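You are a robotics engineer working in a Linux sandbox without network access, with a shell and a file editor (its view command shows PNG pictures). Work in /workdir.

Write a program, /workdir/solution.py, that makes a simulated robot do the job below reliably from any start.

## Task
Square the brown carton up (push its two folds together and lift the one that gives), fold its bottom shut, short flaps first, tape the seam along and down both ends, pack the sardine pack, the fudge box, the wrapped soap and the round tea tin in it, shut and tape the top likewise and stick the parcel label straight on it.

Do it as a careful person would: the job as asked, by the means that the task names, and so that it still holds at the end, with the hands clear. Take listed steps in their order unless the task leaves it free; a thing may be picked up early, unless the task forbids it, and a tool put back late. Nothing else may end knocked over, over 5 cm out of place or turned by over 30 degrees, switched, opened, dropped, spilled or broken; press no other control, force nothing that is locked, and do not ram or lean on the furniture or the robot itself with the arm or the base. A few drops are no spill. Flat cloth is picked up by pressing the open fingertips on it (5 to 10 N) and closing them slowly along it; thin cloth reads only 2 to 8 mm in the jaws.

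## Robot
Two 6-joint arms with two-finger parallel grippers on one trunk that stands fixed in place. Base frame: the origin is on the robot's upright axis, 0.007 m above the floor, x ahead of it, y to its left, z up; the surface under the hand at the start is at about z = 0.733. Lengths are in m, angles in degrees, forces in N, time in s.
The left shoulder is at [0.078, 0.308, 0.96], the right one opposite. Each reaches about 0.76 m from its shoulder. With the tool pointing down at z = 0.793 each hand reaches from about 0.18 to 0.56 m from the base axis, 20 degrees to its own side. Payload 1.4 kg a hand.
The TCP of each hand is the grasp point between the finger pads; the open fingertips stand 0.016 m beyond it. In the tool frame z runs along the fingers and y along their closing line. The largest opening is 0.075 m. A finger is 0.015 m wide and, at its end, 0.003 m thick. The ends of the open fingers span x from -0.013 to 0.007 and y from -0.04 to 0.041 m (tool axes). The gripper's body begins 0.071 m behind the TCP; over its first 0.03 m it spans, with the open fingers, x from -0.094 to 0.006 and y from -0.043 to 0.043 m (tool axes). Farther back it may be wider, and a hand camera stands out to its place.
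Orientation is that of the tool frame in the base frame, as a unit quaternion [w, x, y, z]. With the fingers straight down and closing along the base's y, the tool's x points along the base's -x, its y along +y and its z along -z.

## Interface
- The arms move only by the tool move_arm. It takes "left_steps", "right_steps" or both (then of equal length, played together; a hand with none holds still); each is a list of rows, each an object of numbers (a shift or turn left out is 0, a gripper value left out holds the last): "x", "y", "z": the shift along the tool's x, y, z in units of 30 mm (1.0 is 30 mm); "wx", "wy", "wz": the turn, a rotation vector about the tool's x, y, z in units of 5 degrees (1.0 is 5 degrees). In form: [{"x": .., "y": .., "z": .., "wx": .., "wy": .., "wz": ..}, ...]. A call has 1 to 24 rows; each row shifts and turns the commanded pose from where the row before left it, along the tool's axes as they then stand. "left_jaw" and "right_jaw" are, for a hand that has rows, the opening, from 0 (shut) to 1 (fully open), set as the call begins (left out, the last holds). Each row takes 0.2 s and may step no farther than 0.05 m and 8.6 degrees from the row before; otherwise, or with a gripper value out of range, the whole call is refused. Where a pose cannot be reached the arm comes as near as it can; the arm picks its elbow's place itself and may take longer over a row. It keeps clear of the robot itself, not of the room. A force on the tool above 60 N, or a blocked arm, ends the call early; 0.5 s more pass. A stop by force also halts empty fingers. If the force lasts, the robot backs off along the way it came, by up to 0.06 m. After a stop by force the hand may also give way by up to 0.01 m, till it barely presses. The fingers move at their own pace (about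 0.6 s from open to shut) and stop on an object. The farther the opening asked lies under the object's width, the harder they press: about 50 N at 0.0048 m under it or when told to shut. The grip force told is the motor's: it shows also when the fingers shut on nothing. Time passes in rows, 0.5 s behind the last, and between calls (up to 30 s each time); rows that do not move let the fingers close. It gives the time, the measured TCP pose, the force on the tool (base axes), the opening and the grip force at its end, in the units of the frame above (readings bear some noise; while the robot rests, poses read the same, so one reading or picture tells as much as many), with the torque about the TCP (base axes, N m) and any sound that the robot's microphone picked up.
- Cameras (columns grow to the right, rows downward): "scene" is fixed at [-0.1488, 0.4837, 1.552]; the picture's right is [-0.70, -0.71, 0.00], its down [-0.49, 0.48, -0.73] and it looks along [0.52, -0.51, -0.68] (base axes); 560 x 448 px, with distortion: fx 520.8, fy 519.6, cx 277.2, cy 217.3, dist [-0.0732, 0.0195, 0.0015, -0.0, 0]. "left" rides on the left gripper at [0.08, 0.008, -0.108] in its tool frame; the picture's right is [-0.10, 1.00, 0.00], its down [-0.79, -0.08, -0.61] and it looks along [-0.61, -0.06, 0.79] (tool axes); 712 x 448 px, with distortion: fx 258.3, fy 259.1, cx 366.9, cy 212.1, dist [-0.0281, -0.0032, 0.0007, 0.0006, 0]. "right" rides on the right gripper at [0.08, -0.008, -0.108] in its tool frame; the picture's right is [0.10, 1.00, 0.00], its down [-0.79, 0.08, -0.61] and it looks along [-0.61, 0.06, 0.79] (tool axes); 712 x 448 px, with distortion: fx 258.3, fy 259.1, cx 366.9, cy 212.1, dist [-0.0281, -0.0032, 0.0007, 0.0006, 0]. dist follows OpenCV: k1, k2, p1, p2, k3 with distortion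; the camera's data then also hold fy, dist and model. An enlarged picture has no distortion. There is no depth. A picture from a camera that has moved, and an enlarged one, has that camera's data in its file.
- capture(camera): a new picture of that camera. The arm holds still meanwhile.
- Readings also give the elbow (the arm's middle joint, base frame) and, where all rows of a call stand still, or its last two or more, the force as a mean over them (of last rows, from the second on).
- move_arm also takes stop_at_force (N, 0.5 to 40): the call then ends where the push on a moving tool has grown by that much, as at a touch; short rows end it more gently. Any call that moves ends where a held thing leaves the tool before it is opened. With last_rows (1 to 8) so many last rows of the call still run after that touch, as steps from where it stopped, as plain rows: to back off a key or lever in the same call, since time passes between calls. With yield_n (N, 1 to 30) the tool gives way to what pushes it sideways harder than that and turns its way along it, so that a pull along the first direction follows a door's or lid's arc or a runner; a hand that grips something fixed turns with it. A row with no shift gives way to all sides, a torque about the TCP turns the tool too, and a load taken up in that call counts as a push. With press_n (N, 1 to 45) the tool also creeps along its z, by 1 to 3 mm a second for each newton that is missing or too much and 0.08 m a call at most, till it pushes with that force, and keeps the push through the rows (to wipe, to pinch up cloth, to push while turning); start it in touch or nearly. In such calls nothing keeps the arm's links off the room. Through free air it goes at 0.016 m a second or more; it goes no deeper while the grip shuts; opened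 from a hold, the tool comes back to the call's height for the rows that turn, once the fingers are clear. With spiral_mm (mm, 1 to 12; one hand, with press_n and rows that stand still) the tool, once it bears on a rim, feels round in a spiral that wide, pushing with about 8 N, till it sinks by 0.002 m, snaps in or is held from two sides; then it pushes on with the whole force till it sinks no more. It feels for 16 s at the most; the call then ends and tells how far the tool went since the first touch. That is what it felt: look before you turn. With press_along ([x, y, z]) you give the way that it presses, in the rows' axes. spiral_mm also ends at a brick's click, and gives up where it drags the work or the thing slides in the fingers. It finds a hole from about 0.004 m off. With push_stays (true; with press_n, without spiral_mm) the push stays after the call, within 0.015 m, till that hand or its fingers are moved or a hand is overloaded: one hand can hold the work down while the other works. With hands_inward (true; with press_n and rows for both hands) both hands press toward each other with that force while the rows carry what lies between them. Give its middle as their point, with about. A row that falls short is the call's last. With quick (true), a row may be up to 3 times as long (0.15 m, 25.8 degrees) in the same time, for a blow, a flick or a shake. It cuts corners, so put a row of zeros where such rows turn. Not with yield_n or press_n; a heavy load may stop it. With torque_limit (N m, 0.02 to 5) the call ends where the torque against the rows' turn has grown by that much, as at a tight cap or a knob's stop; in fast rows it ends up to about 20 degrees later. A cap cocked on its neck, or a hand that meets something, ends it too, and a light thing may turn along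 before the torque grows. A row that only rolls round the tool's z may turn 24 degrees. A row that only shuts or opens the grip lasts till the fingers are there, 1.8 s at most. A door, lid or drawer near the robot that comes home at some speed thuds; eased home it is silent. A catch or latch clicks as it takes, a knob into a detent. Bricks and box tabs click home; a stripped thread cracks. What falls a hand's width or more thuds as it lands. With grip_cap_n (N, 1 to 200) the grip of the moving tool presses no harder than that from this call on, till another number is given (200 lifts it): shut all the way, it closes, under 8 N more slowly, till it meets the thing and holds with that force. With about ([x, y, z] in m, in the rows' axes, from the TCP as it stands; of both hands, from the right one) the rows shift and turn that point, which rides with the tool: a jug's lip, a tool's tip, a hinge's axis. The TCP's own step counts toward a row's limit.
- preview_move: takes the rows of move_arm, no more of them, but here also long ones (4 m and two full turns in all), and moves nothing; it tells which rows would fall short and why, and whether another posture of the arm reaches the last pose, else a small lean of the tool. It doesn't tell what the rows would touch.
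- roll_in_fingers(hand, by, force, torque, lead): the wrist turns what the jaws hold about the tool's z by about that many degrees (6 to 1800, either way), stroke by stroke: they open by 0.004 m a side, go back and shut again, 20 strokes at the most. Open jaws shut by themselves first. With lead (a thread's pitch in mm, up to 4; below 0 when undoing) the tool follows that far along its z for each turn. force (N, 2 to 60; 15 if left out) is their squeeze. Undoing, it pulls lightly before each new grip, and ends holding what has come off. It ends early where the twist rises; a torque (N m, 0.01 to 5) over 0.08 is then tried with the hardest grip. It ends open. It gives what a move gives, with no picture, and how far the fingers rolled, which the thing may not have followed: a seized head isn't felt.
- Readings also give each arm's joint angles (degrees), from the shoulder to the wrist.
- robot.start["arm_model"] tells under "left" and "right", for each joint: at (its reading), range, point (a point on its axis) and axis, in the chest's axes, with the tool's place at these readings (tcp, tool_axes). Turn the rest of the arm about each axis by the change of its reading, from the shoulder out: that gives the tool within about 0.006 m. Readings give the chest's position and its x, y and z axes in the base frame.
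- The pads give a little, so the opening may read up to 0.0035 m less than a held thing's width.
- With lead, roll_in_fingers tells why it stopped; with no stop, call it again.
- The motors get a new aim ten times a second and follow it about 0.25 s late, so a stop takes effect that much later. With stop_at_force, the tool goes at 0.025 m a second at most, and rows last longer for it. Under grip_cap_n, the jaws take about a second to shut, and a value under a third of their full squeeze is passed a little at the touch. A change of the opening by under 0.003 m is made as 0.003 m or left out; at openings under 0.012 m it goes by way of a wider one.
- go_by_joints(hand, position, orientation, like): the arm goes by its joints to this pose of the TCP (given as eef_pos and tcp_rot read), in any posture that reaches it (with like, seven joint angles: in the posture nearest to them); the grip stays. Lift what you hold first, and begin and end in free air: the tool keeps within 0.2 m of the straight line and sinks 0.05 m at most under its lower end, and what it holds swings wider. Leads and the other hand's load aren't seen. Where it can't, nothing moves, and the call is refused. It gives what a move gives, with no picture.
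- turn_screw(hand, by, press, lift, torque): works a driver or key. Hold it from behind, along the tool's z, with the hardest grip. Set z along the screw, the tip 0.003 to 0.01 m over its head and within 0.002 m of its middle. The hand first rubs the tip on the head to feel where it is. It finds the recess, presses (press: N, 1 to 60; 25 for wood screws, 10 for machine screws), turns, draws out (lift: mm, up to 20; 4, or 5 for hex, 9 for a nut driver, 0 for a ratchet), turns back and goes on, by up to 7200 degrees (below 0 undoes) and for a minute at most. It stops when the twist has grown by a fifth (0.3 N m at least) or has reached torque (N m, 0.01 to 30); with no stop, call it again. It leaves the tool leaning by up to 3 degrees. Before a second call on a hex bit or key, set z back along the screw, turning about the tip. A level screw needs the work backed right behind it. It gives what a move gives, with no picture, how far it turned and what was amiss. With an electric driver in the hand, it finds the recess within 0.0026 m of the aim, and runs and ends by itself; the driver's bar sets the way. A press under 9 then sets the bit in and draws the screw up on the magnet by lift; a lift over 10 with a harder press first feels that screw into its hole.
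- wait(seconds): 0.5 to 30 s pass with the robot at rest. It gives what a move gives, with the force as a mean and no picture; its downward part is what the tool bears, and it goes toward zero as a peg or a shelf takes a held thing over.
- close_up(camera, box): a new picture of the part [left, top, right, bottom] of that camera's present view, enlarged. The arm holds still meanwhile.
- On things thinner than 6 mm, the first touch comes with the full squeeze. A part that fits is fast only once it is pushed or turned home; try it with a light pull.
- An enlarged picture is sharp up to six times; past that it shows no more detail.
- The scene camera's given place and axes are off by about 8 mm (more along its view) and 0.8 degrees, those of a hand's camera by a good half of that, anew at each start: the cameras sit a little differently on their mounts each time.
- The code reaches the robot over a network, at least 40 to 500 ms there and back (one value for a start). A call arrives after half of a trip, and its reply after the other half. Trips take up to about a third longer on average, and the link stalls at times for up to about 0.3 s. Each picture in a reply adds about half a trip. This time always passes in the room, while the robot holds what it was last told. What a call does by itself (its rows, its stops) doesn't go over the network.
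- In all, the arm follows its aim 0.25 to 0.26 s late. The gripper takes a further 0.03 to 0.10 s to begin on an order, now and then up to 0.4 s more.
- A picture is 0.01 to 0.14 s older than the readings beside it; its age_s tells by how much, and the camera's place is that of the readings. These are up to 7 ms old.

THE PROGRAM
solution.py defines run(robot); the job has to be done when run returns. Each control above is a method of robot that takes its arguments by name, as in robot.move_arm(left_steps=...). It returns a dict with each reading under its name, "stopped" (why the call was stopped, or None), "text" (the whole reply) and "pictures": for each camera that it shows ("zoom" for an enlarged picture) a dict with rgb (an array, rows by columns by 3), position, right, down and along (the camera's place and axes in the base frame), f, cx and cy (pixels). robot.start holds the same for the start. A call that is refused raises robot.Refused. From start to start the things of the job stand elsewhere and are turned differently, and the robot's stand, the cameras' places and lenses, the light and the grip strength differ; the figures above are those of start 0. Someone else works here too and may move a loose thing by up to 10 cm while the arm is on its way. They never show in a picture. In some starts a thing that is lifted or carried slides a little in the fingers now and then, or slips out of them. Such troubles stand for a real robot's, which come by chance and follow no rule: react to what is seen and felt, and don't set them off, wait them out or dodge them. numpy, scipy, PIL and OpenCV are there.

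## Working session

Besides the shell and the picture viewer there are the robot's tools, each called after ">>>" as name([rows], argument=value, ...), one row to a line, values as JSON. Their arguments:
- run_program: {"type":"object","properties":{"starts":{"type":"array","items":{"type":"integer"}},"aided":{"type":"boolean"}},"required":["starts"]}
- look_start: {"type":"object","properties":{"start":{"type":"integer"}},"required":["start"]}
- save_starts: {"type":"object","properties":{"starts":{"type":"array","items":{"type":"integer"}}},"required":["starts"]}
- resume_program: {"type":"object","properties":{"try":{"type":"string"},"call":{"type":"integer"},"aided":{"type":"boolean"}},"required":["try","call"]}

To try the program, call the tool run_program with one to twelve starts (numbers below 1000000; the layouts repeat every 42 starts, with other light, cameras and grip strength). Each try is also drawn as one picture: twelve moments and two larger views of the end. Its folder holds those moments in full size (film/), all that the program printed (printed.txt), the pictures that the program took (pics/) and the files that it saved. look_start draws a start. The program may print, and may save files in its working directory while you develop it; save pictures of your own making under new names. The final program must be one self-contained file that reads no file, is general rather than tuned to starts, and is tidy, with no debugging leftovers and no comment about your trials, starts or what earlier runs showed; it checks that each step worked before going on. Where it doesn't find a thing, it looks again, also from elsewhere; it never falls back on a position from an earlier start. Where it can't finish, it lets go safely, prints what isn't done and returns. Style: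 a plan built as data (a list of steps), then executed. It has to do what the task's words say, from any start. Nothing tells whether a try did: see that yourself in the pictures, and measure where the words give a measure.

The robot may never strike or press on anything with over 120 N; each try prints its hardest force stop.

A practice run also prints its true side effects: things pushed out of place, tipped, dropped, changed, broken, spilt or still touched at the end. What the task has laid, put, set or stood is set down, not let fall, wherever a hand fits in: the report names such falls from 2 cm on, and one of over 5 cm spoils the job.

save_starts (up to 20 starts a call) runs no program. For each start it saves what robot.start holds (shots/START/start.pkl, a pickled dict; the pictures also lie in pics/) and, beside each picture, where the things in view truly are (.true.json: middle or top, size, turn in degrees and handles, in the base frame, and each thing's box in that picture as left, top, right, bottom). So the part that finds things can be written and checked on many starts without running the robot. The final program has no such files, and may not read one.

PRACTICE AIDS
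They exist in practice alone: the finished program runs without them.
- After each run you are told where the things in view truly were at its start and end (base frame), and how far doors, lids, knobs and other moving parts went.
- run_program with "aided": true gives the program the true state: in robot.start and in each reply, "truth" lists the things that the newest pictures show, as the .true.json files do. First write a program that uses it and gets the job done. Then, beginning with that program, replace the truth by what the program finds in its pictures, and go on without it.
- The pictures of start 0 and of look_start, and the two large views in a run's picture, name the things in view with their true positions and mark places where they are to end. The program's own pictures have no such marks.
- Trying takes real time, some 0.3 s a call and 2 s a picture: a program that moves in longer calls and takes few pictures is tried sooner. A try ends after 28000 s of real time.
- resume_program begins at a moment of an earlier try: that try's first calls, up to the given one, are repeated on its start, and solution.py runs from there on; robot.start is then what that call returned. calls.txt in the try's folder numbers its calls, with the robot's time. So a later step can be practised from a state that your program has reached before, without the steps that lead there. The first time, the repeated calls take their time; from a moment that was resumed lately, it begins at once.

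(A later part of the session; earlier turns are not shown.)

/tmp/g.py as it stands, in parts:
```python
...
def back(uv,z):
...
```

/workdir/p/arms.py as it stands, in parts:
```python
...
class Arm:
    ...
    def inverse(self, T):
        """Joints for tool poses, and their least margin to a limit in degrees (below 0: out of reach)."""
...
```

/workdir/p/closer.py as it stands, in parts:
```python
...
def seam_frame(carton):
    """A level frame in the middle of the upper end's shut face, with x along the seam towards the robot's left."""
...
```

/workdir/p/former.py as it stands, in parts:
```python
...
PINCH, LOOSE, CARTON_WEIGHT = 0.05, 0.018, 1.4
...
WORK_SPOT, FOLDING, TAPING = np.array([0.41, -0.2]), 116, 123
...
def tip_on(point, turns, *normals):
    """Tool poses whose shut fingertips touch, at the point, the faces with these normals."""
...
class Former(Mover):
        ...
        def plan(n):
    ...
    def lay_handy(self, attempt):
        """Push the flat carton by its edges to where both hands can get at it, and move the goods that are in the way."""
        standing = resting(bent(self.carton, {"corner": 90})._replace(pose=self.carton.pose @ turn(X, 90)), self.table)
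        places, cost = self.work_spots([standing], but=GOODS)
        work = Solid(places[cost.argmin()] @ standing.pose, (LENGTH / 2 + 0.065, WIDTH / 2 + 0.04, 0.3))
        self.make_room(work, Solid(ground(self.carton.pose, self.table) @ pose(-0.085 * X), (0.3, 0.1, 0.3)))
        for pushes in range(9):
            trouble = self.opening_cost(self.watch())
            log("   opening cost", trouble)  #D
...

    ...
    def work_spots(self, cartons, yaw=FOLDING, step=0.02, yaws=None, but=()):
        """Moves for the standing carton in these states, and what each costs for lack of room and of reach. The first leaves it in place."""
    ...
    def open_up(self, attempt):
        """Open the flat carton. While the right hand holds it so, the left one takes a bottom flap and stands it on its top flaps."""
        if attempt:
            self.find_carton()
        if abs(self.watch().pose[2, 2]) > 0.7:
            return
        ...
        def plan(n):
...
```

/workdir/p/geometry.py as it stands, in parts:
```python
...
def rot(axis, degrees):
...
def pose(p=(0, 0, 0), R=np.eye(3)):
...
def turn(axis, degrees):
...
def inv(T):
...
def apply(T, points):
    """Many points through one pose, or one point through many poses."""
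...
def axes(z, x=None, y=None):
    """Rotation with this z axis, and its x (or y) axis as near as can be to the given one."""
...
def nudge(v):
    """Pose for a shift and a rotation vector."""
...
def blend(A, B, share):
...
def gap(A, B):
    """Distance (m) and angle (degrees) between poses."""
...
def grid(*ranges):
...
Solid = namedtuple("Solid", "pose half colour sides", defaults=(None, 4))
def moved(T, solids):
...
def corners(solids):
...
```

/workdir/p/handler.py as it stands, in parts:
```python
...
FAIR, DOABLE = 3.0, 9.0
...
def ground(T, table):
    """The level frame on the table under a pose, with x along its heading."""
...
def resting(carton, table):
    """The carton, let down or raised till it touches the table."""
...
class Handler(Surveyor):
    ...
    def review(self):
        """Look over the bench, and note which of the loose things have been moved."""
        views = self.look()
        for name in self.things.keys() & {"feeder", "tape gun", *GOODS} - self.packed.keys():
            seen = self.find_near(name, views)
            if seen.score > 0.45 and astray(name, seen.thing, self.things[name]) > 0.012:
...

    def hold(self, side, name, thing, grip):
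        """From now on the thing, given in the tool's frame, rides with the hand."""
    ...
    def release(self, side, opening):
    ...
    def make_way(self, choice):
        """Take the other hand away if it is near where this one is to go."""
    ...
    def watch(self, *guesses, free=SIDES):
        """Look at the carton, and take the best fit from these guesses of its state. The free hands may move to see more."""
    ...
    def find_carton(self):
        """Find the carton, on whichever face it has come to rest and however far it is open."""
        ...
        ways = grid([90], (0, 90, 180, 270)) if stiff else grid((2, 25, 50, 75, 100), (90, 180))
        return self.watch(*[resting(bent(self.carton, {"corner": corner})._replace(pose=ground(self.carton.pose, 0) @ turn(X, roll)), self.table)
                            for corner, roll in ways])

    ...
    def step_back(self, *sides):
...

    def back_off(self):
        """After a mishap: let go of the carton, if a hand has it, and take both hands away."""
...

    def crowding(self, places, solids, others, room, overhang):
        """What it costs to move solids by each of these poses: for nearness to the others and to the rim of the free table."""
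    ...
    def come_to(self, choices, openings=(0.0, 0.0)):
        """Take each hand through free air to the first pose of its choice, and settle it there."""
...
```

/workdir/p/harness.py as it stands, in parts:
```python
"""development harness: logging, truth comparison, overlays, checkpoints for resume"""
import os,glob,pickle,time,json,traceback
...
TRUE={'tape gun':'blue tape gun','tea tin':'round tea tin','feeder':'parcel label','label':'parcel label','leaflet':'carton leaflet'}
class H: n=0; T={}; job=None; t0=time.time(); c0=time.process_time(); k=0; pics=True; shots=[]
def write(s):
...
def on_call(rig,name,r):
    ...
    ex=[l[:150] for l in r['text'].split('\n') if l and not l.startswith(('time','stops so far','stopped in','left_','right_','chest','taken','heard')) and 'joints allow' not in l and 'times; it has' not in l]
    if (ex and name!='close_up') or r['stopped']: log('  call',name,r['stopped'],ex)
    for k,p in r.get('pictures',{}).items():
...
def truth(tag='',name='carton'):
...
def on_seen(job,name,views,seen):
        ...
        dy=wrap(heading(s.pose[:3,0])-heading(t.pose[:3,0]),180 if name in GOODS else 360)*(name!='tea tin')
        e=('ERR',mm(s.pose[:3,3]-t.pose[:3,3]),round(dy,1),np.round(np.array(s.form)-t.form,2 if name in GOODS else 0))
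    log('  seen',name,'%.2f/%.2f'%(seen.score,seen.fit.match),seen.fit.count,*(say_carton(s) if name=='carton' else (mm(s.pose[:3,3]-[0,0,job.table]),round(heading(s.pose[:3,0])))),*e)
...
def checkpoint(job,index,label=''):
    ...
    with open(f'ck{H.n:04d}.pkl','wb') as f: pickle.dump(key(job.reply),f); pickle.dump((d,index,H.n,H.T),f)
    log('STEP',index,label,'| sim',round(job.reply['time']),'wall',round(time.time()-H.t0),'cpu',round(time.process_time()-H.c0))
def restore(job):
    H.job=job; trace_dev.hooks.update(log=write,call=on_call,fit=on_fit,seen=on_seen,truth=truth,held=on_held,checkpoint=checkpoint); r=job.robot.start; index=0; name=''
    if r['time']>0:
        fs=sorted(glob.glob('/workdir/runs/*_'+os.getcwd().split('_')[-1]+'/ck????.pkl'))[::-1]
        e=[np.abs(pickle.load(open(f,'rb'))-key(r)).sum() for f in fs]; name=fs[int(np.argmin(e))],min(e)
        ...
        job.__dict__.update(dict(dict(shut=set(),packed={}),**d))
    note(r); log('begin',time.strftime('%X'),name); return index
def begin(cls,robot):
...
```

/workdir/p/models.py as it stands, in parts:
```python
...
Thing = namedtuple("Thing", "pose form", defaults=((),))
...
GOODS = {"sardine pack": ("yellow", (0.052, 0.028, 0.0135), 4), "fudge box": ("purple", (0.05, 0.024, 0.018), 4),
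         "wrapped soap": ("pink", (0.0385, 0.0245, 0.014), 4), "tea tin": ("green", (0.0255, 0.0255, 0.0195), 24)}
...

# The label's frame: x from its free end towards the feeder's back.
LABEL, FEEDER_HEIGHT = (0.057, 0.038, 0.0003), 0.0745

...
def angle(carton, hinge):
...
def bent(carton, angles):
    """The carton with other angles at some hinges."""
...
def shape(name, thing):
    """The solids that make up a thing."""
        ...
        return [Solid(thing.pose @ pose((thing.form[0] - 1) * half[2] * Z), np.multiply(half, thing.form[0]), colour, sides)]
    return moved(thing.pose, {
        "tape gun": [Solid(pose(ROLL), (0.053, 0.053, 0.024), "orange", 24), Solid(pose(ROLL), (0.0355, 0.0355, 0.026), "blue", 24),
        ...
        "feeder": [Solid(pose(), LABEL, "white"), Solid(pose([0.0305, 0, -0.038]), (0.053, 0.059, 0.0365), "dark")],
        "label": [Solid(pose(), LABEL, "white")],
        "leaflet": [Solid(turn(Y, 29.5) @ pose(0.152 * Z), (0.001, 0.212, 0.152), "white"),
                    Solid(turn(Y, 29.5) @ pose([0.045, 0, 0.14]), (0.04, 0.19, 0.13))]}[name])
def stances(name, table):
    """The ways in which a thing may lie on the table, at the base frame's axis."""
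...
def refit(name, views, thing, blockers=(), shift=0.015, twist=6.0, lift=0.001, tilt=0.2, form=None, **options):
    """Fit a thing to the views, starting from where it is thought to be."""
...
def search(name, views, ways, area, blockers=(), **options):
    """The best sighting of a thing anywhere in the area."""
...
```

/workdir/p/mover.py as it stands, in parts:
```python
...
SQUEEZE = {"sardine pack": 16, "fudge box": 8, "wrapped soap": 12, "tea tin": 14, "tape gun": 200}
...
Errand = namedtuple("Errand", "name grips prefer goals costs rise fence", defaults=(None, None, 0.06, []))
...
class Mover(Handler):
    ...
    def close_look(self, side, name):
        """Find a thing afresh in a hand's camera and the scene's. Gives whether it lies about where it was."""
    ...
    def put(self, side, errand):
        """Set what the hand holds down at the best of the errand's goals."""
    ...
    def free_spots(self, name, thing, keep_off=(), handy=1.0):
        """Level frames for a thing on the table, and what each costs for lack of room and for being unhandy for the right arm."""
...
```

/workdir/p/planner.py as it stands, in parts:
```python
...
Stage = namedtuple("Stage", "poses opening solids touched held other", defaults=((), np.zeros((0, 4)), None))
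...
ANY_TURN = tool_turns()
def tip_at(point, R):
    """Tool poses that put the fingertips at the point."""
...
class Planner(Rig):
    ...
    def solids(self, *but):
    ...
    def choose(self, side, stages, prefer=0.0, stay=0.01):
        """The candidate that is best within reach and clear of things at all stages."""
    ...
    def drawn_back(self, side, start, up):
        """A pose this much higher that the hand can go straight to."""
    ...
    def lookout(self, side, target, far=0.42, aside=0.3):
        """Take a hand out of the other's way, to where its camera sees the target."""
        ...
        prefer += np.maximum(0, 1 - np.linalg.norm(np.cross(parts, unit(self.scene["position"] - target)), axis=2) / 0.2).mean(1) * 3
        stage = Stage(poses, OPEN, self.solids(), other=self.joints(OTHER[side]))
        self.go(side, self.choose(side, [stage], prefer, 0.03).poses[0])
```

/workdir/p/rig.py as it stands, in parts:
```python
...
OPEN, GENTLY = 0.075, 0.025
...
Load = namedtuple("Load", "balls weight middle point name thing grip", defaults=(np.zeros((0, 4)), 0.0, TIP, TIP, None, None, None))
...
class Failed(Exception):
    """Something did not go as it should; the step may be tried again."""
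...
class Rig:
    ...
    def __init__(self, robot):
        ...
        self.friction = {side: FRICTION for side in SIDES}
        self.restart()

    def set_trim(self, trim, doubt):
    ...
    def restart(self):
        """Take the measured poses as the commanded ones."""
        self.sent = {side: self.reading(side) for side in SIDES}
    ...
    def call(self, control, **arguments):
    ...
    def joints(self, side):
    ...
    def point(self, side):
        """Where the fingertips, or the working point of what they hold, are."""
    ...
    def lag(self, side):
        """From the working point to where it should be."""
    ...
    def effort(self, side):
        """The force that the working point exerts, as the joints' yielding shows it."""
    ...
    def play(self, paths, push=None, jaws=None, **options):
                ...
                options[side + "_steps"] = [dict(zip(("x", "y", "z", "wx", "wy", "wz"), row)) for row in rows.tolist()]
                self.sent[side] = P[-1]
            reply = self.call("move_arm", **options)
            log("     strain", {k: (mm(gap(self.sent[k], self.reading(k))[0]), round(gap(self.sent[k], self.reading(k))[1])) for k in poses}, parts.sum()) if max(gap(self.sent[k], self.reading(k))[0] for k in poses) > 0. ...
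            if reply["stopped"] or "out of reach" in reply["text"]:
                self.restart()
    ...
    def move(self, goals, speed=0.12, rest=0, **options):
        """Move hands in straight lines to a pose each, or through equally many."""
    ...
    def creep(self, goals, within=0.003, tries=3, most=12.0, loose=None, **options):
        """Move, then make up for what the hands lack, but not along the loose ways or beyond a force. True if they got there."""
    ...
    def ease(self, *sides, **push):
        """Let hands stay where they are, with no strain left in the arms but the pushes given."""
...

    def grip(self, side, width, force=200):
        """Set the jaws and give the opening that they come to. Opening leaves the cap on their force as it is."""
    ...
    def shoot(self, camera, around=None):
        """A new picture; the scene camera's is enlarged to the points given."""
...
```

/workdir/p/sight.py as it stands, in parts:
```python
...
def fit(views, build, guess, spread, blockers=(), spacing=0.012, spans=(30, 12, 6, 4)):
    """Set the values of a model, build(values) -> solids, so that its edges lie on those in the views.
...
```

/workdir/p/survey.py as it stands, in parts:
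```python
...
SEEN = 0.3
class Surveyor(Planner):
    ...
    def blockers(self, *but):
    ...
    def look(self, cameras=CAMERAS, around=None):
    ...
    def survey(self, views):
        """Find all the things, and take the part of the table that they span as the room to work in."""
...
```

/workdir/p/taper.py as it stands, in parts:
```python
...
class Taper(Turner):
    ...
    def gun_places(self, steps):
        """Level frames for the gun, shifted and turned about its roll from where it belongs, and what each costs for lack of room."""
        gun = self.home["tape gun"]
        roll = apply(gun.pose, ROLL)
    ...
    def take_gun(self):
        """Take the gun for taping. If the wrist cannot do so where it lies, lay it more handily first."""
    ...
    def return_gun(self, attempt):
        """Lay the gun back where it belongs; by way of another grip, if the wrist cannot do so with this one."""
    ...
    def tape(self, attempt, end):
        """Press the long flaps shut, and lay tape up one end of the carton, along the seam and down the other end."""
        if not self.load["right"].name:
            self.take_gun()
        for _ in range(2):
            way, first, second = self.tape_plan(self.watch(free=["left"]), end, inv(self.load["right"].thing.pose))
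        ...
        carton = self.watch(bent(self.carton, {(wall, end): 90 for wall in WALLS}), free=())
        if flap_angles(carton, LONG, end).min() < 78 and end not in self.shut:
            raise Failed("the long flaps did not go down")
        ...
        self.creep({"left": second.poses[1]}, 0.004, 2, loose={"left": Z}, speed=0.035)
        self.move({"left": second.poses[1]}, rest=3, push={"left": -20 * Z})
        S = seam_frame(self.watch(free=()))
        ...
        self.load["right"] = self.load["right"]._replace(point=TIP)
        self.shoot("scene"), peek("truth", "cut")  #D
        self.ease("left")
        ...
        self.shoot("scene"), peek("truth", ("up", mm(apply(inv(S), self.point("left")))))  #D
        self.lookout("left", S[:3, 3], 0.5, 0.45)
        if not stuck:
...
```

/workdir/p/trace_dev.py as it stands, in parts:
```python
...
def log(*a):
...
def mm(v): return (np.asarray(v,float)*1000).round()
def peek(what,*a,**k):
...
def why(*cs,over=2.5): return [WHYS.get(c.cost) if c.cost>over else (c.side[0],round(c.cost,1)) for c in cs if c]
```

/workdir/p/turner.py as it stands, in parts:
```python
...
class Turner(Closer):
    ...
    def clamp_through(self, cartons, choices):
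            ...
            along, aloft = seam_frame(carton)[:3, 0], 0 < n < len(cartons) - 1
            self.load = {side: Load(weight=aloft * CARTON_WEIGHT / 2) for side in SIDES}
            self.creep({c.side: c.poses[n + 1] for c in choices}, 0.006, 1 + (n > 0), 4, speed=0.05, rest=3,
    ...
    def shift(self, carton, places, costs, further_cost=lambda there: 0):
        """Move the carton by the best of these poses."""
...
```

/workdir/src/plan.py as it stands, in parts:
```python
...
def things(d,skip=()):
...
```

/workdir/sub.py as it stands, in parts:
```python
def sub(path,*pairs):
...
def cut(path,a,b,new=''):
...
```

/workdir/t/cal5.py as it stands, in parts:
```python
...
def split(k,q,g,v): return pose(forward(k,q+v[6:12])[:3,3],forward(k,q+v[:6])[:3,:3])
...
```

```bash
cd /workdir
cat > p/labeller.py <<'E'
from packer import *

# ---------------------------------------------------------------- the label

# Where the fingertips take the label, in its frame.
LABEL_HOLD = -0.044 * X


class Labeller(Packer):
    """The left hand lays the label on the carton, and the right one presses it down."""

    def label_way(self, carton, fetch):
        """The left hand's way: to the label's free end and off the feeder, if it is to fetch it;
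        then over the carton, down so that the far end meets it first, and out from under the label."""
        skew, flip = grid(range(-25, 26, 5), (0, 180)).T
        grips = tip_at(LABEL_HOLD, rot(Z, skew) @ axes(X, Y) @ rot(Z, flip)) if fetch else inv(self.load["left"].thing.pose)[None]
        which, first, last = grid(range(len(grips)), (5, 12, 20, 28), (23, 29, 36)).T
        grips, top, box = grips[which.astype(int)], seam_frame(carton) @ turn(Z, 180), shape("carton", carton)

        def at(frame, ahead, up, pitch):
            return frame @ pose(LABEL_CREASE + ahead * X + up * Z, rot(Y, pitch)) @ pose(-LABEL_CREASE) @ grips

        feeder, others = self.things["feeder"].pose, self.solids("carton", "feeder") + box
        stages = [Stage(at(feeder, ahead, up, first), opening, others)
                  for ahead, up, opening in ((-0.06, 0.004, 0.05), (0, -0.001, 0.05), (0.004, 0.02, 0), (-0.015, 0.105, 0)) if fetch]
        stages += [Stage(at(top, ahead, up, pitch), opening, self.solids("carton"), box) for ahead, up, pitch, opening in
                   ((0.008, 0.06, 6, 0), (0.005, 0.026, 6, 0), (0.001, 0.01, last / 2, 0), (0, -0.001, last, 0), (-0.04, 0.016, last, 0.012))]
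        return self.choose("left", stages, (grips[:, 1, 2] / 0.4) ** 2 + (first / 25) ** 2 + ((last - 23) / 15) ** 2)

    def check_label(self):
        """See that the left hand has the label, and how that sits in the jaws."""
        label, hand = self.load["left"].thing, self.hand("left")

        def slid(v, frame=hand):
            return Thing(frame @ label.pose @ pose(LABEL_HOLD) @ nudge(v[:6]) @ pose(-LABEL_HOLD), v[6:])

        for attempt in range(2):
            if attempt:
                self.lookout("right", self.point("left"), 0.3, 0.15)
            views = self.look(("right", "scene"), apply(hand @ label.pose, 0.09 * grid((-1, 1), (-1, 1), [0])))
            result = fit(views, lambda v: shape("label", slid(v)), np.r_[np.zeros(6), label.form], [0.005, 0.005, 0.002, 0.02, 0.04, 0.12, 12], self.blockers(), 0.006)
            peek("fit", "label", views, result.eyes, shape("label", slid(result.values)), result.match)  #D
            log("   held label", result.match, result.count, mm(result.values[:3]), np.degrees(result.values[3:6]).round(1), result.values[6])  #D
            if result.match > 0.35:
                return self.hold("left", "label", slid(result.values * [1, 1, 0, 0, 0, 1, 1], pose()), None)
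        self.load["left"] = Load()
        raise Failed("the label is not in the jaws")

    def take_label(self, attempt):
        """Pinch the label's free end and peel it off the feeder. The carton is moved first if it is in the way."""
        if self.load["left"].name or "label" in self.things:
            return
        carton = self.watch()
        log("   label way", why(self.label_way(carton, True)))  #D
        if self.label_way(carton, True).cost > FAIR + 1:
            self.shift(carton, *self.work_spots([carton], TAPING, 0.03), lambda there: 2 * self.label_way(there, True).cost)
        for _ in range(4):
            way = self.label_way(self.carton, True)
            self.make_way(way)
            self.come_to([way], [0.05])
            if self.close_look("left", "feeder"):
                break
        way = self.label_way(self.carton, True)
        log("   label way", why(way))  #D
        self.come_to([way], [0.05])
        self.creep({"left": blend(*way.poses[:2], np.array([0.6]))}, 0.002, 2, 4, speed=0.06)
        self.creep({"left": way.poses[1]}, 0.002, 3, 4, speed=0.04)
        if self.grip("left", 0) > 0.003:
            raise Failed("the jaws shut on something thicker than the label")
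        grip = self.things["feeder"].pose[:3, :3].T @ self.hand("left")[:3, :3]
        grip = tip_at(LABEL_HOLD, rot(Y, -math.degrees(math.asin(abs(grip[0, 1])))) @ grip)
        self.hold("left", "label", Thing(inv(grip), [20]), None)
        self.move({"left": way.poses[2:4]}, 0.03)
        self.check_label()

    def dabs(self, carton, opening, other=None):
        """The right hand's way to press along the label with its fingertips, beginning above its far end."""
        S = seam_frame(carton)
        tilt, flip = grid(range(-40, 41, 5), (0, 180)).T
        turns = S[:3, :3] @ rot(Y, 180 + tilt) @ rot(Z, flip) if opening else ANY_TURN
        poses = [tip_on(spot, turns, Z) for spot in apply(S, np.outer(np.linspace(-0.045, 0.045, 6), X))]
        stages = [Stage(P, opening, self.solids("carton", "label"), shape("carton", carton)) for P in poses]
        return self.choose("right", [Stage(pose(0.05 * Z) @ poses[0], opening, self.solids(), other=other)] + stages, 5 * (1 + turns[:, 2, 2]))

    def lay_label(self, attempt):
        """Lay the label along the middle of the seam, and let it go once the right fingertips pin it there."""
        if "label" in self.things:
            return
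        for _ in range(2):
            way = self.label_way(self.watch(free=["right"]), False)
            self.make_way(way)
            self.come_to([way], [None])
            self.check_label()
        carton = self.watch(free=())
        way = self.label_way(carton, False)
        pin = self.dabs(carton, 0, self.arms["left"].inverse(way.poses[3])[0])
        log("   lay", why(way, pin))  #D
        for goal in way.poses[:4]:
            self.creep({"left": goal}, 0.002, 2, 3, speed=GENTLY)
        self.come_to([pin])
        self.creep({"right": pin.poses[1]}, 0.004, 2, loose={"right": Z}, speed=0.035)
        self.move({"right": pin.poses[1]}, rest=3, push={"right": -8 * Z})
        self.release("left", 0.012)
        self.move({"left": way.poses[4]}, GENTLY)
        self.step_back("left")
        self.lift_off("right")

    def press_label(self, attempt):
        """Press the label down along its middle and its sides, and see that it lies flat and straight."""
        for opening in (0, 0.046):
            self.step_back("right")
            dabs = self.dabs(self.watch(), opening)
            self.come_to([dabs], [opening])
            for goal in dabs.poses[1:]:
                self.move({"right": pose(0.015 * Z) @ goal}, 0.06)
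                self.move({"right": goal}, 0.035)
                self.move({"right": goal}, rest=2, push={"right": -8 * Z})
                self.move({"right": np.array([goal, goal, pose(0.015 * Z) @ goal])}, 0.06)
            self.lift_off("right")
        self.step_back("right")
        wanted = Thing(seam_frame(self.watch()) @ turn(Z, 180), [0])
        views = self.look(around=corners(shape("carton", self.carton)))
        seen = refit("label", views, wanted, self.blockers("carton", "label"), lift=0.002, tilt=1.0, form=[1])
        peek("seen", self, "label", views, seen)  #D
        far, turned = gap(seen.thing.pose, wanted.pose)
        if seen.score < SEEN or far > 0.03 or turned > 7:
            raise Failed("the label does not lie straight on the carton")
E
cat > p/job.py <<'E'
from labeller import *

# ---------------------------------------------------------------- the plan


class Job(Labeller):
    """Carries out the steps, and gets over mishaps."""

    def carefully(self, action, *arguments):
        """Do something that may fail without ending the job."""
        try:
            action(*arguments)
        except Failed as failure:
            print(f"  And {failure}.")
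            log("  AND", failure)  #D

    def set_down(self):
        """If the hands carry the carton, lower it onto the table."""
        carriers = [side for side in SIDES if self.load[side].weight and not self.load[side].name]
        if carriers:
            landed = resting(self.carton, self.table)
            down, self.things["carton"] = landed.pose @ inv(self.carton.pose), landed
            self.load.update({side: Load() for side in carriers})
            self.move({side: down @ self.hand(side) for side in carriers}, 0.04, push=self.push)

    def draw_back(self, side):
        """Let go of all but what the hand is meant to carry, and raise it a little."""
        load = self.load[side] = self.load[side]._replace(point=TIP)
        if load.name in SQUEEZE and self.opening(side) < 0.012:
            lying = stances(load.name, self.table)[0]._replace(form=load.thing.form)
            self.things[load.name] = lying._replace(pose=ground(self.hand(side) @ load.thing.pose, 0) @ lying.pose)
            self.load[side] = Load()
        self.ease(side)
        if not load.name and 0.001 < self.opening(side) < 0.07:
            self.grip(side, max(0.04, self.opening(side) + 0.015))
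        self.move({side: self.drawn_back(side, self.hand(side), 0.05)}, 0.08)

    def recover(self):
        """After a mishap: free both hands, take them away, and see how the carton stands."""
        self.carefully(self.set_down)
        for side in sorted(SIDES, key=lambda side: not self.load[side].name):
            self.carefully(self.draw_back, side)
        if self.home:
            for side in SIDES + SIDES[:1]:
                self.carefully(self.step_back, side)
            self.carefully(self.find_carton)

    def put_away(self, side):
        """Set down what the hand still holds."""
        load = self.load[side]
        if load.name == "tape gun":
            self.return_gun(0)
        elif load.name == "label":
            self.lay_label(0)
        elif load.name:
            good = load.thing._replace(pose=ground(self.hand(side), self.table) @ load.grip @ load.thing.pose)
            self.put(side, Errand(load.name, None, None, *self.free_spots(load.name, good)))
        self.step_back(side)

    def carry_out(self, plan):
        """Gives the steps that could not be done."""
        n, failures = 0, [0] * len(plan)
        n = peek("start") or 0  #D
        while n < len(plan) and max(failures) < TRIES:
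            step = plan[n]
            try:
                self.review()
                step.action(self, failures[n], *step.arguments)
                n += 1
                if peek("checkpoint", self, n, step.action.__name__): return []  #D
            except Failed as failure:
                print(f"Could not {step.what}: {failure}.")
                if peek("failed", self, n, step.action.__name__, failure): return []  #D
                failures[n] += 1
                self.recover()
                n -= step.back * (failures[n] < TRIES)
        for side in SIDES if self.home else ():
            self.carefully(self.put_away, side)
        return plan[n:]


# A step is passed over if its result holds already. When it fails, the work goes on so many steps further back.
Step = namedtuple("Step", "what action arguments back", defaults=((), 0))
TRIES = 4

PLAN = [
    Step("find the things", Job.calibrate),
    Step("lay the flat carton handy", Job.lay_handy),
    Step("open the carton and stand it up", Job.open_up, back=1),
    Step("square the carton", Job.square, back=1),
    Step("crease the short bottom flaps", Job.crease_short),
    Step("fold the short bottom flaps", Job.fold_short, ["bottom"], back=1),
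    Step("fold the long bottom flaps", Job.fold_long, ["bottom"], back=1),
    Step("set the carton handy for taping", Job.set_handy, [TAPING]),
    Step("tape the bottom", Job.tape, ["bottom"]),
    Step("put the tape gun back", Job.return_gun),
    Step("turn the carton over", Job.turn_over),
    *[Step(f"pack the {name}", Job.pack, [name]) for name in GOODS],
    Step("set the carton handy for folding", Job.set_handy, [FOLDING]),
    Step("fold the short top flaps", Job.fold_short, ["top"], back=1),
    Step("fold the long top flaps", Job.fold_long, ["top"], back=2),
    Step("set the carton handy for taping", Job.set_handy, [TAPING]),
    Step("tape the top", Job.tape, ["top"]),
    Step("put the tape gun back", Job.return_gun),
    Step("take the label", Job.take_label),
    Step("lay the label on the carton", Job.lay_label, back=1),
    Step("press the label down", Job.press_label),
]


def run(robot):
    left = Job(robot).carry_out(PLAN)
    print("Not done: " + "; ".join(step.what for step in left) + "." if left else "The parcel is packed, taped and labelled.")
E
python3 - <<'E'
from sub import *
sub('p/models.py',('LABEL, FEEDER_HEIGHT = (0.057, 0.038, 0.0003), 0.0745','LABEL, LABEL_CREASE, FEEDER_HEIGHT = (0.057, 0.038, 0.0003), -0.015 * X, 0.0745'),
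 ("# The label's frame: x from its free end towards the feeder's back.","# The label's frame: x from its free end towards the feeder's back. Its form is the angle by which it droops beyond the free end."),
 ('''        "label": [Solid(pose(), LABEL, "white")],\n''',''),
 ('''    return moved(thing.pose, {''','''    if name == "label":
        return [Solid(thing.pose @ pose(LABEL_CREASE, rot(Y, droop)) @ pose(half * X), (abs(half), *LABEL[1:]), "white")
                for half, droop in ((-0.021, 0), (0.036, thing.form[0]))]
    return moved(thing.pose, {'''))
sub('p/rig.py',('''                self.sent[side] = P[-1]
            reply = self.call("move_arm", **options)
''','''            reply = self.call("move_arm", **options)
            self.sent.update({side: P[first:first + 24][-1] for side, P in poses.items()})
'''),('''    def grip(self, side''','''    def lift_off(self, side):
        """Take fingertips off what they press on: backwards, as they may have dug in, and up."""
        self.ease(side)
        self.move({side: pose(np.outer([0.004, 0.03], Z)) @ self.hand(side) @ pose(-0.02 * Z)}, 0.05)

    def grip(self, side'''),
('"""Take the measured poses as the commanded ones."""','"""Take the measured poses as the commanded ones, as the robot does after a stop."""'))
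sub('p/survey.py',('''        self.restart()
        self.things = {}''','''        self.things, self.aim = {}, {side: self.joints(side) for side in SIDES}'''))
sub('p/planner.py',('stage = Stage(poses, OPEN, self.solids(), other=self.joints(OTHER[side]))','stage = Stage(poses, OPEN, self.solids(), (), self.load[side].balls, self.joints(OTHER[side]))'))
cut('p/handler.py','    def back_off(self):','    def crowding(','')
sub('p/handler.py',('''        views = self.look()
        for name in self.things.keys() & {"feeder", "tape gun", *GOODS} - self.packed.keys():
''','''        names = (self.things.keys() & self.home.keys()) - {"carton", "leaflet", *self.packed}
        views = self.look() if names else []
        for name in names:
'''),('''        return self.watch(*[resting(bent(self.carton, {"corner": corner})._replace(pose=ground(self.carton.pose, 0) @ turn(X, roll)), self.table)
                            for corner, roll in ways])''','''        guesses = [bent(self.carton, {"corner": corner})._replace(pose=ground(self.carton.pose, 0) @ turn(X, roll)) for corner, roll in ways]
        return self.watch(*[resting(guess, self.table) for guess in [self.carton] + guesses])'''))
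cut('p/taper.py','        self.shoot("scene"), peek("truth", "cut")','        self.lookout("left", S[:3, 3], 0.5, 0.45)','        self.lift_off("left")\n        log("   lifted off", mm(self.lag("left")), self.effort("left").round())  #D\n')
sub('p/taper.py',('''        if not self.load["right"].name:
            self.take_gun()
''','''        self.shut.discard(end)
        if not self.load["right"].name:
            self.take_gun()
'''),('rest=3, push={"left": -20 * Z})','rest=3, push={"left": (0.7 * len(self.packed) - 20) * Z})'),(' and end not in self.shut:',':'))
sub('p/former.py',('''        if attempt:
            self.find_carton()
''',''),('''        standing = resting(bent(self.carton, {"corner": 90})._replace(pose=self.carton.pose @ turn(X, 90)), self.table)
        places, cost = self.work_spots([standing], but=GOODS)''','''        if angle(self.carton, "corner") > 12:
            return
        standing = resting(bent(self.carton, {"corner": 90})._replace(pose=self.carton.pose @ turn(X, 90)), self.table)
        places, cost = self.work_spots([standing], but=GOODS)'''))
sub('p/turner.py',('Load(weight=aloft * CARTON_WEIGHT / 2)','Load(weight=aloft * (CARTON_WEIGHT + 0.5 * len(self.packed)) / 2)'))
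sub('p/harness.py',("    log('STEP',index,label,'| sim',round(job.reply['time']),'wall',round(time.time()-H.t0),'cpu',round(time.process_time()-H.c0))\n",
"""    log('STEP',index,label,'| sim',round(job.reply['time']),'wall',round(time.time()-H.t0),'cpu',round(time.process_time()-H.c0)); return index>=H.stop
def on_failed(job,n,label,failure):
    log('FAILED',label,failure,[f'{f.name}:{f.lineno}' for f in traceback.extract_tb(failure.__traceback__)[1:]]); H.fails+=1
    job.look(); truth('at failure'); return H.fails>=H.most
"""),("class H: n=0;","class H: n=0; stop=99; fails=0; most=99; index=0;"),("checkpoint=checkpoint)","checkpoint=checkpoint,failed=on_failed,start=lambda:H.index)"),("log('begin',time.strftime('%X'),name); return index","log('begin',time.strftime('%X'),name); H.index=index; return index"),
("    if (ex and name!='close_up')","    snd=[l[7:] for l in r['text'].split('\\n') if l.startswith('heard')]\n    if snd and 'rip' not in snd[0] and 'snap' not in snd[0]: log('  HEARD',snd)\n    if (ex and name!='close_up')"),
("np.round(np.array(s.form)-t.form,2 if name in GOODS else 0))","np.round(np.array(s.form)-(t.form if name!='label' else 0),2 if name in GOODS else 0))"))
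E
cat > mk.sh <<'E'
#!/bin/bash
# mk.sh [stop index] [most failures] : write the dev stub as solution.py (modules are frozen in a snapshot so that p/ may be edited during a run)
S=/workdir/snap/$(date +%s); mkdir -p $S; cp /workdir/p/*.py $S
cat > /workdir/solution.py <<F
import os; os.environ['OPENBLAS_NUM_THREADS']='1'
import sys; sys.path.insert(0,'$S')
from job import *
import harness
def run(robot):
    harness.H.stop,harness.H.most=${1:-99},${2:-99}
    j,i=harness.begin(Job,robot)
    try: log('LEFT',[s.what for s in j.carry_out(PLAN)][:1])
    except Exception: log('CRASH',harness.traceback.format_exc()[-900:])
F
E
chmod +x mk.sh; head -20 p/geometry.py; cat L.sh; cd p; python3 -c "import job; print(len(job.PLAN))"
```

```text
import itertools
import math
from collections import namedtuple

import cv2
import numpy as np
from scipy.optimize import least_squares
from scipy.spatial.transform import Rotation

from trace_dev import log, mm, peek, why, WHYS  #D

# ---------------------------------------------------------------- geometry

X, Y, Z = np.eye(3)


def unit(v):
    v = np.asarray(v, float)
    return v / (np.linalg.norm(v, axis=-1, keepdims=True) + 1e-12)

#!/bin/bash
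# L.sh [run number] : logs of all starts of a run (default last). env: G=grep pattern, W=width, T=tail lines
N=${1:-$(ls /workdir/runs | sort -V | tail -1 | cut -d_ -f1)}
for R in $(ls -d /workdir/runs/${N}* | sort -V); do echo "== $(basename $R)"; grep -E "${G:-.}" $R/log.txt 2>/dev/null | tail -${T:-400} | cut -c1-${W:-230}; tail -${P:-4} $R/printed.txt 2>/dev/null| cut -c1-250; done
24
```

```bash
cd /workdir; cat > s.py <<'E'
# s.py [run] : compact summary of a multi-start run
import sys,glob,re
N=sys.argv[1] if len(sys.argv)>1 else sorted(glob.glob('/workdir/runs/*'))[-1].split('/')[-1][:3]
for R in sorted(glob.glob(f'/workdir/runs/{N}*'),key=lambda r:int(r.split('start')[-1])):
    out=[];steps=[];last=''
    for l in open(R+'/log.txt'):
        l=re.sub(r'\s+',' ',l).strip(); w=l.split()
        if len(w)>2 and w[1]=='STEP': steps.append(f'{w[2]}@{w[0]}'); last=' '.join(w[3:])
        elif re.search(r'FAILED|AND |CRASH|HEARD| call |Error|^File',l): out.append('   '+l.replace('call move_arm None','').replace('call move_arm','')[:170])
    print('==',R.split('_')[-1],' '.join(steps[-int(sys.argv[2]) if len(sys.argv)>2 else -3:]),last); print(*out[:14],sep='\n',end='\n' if out else '')
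E
./mk.sh 99 3
```

```text
(no output)
```

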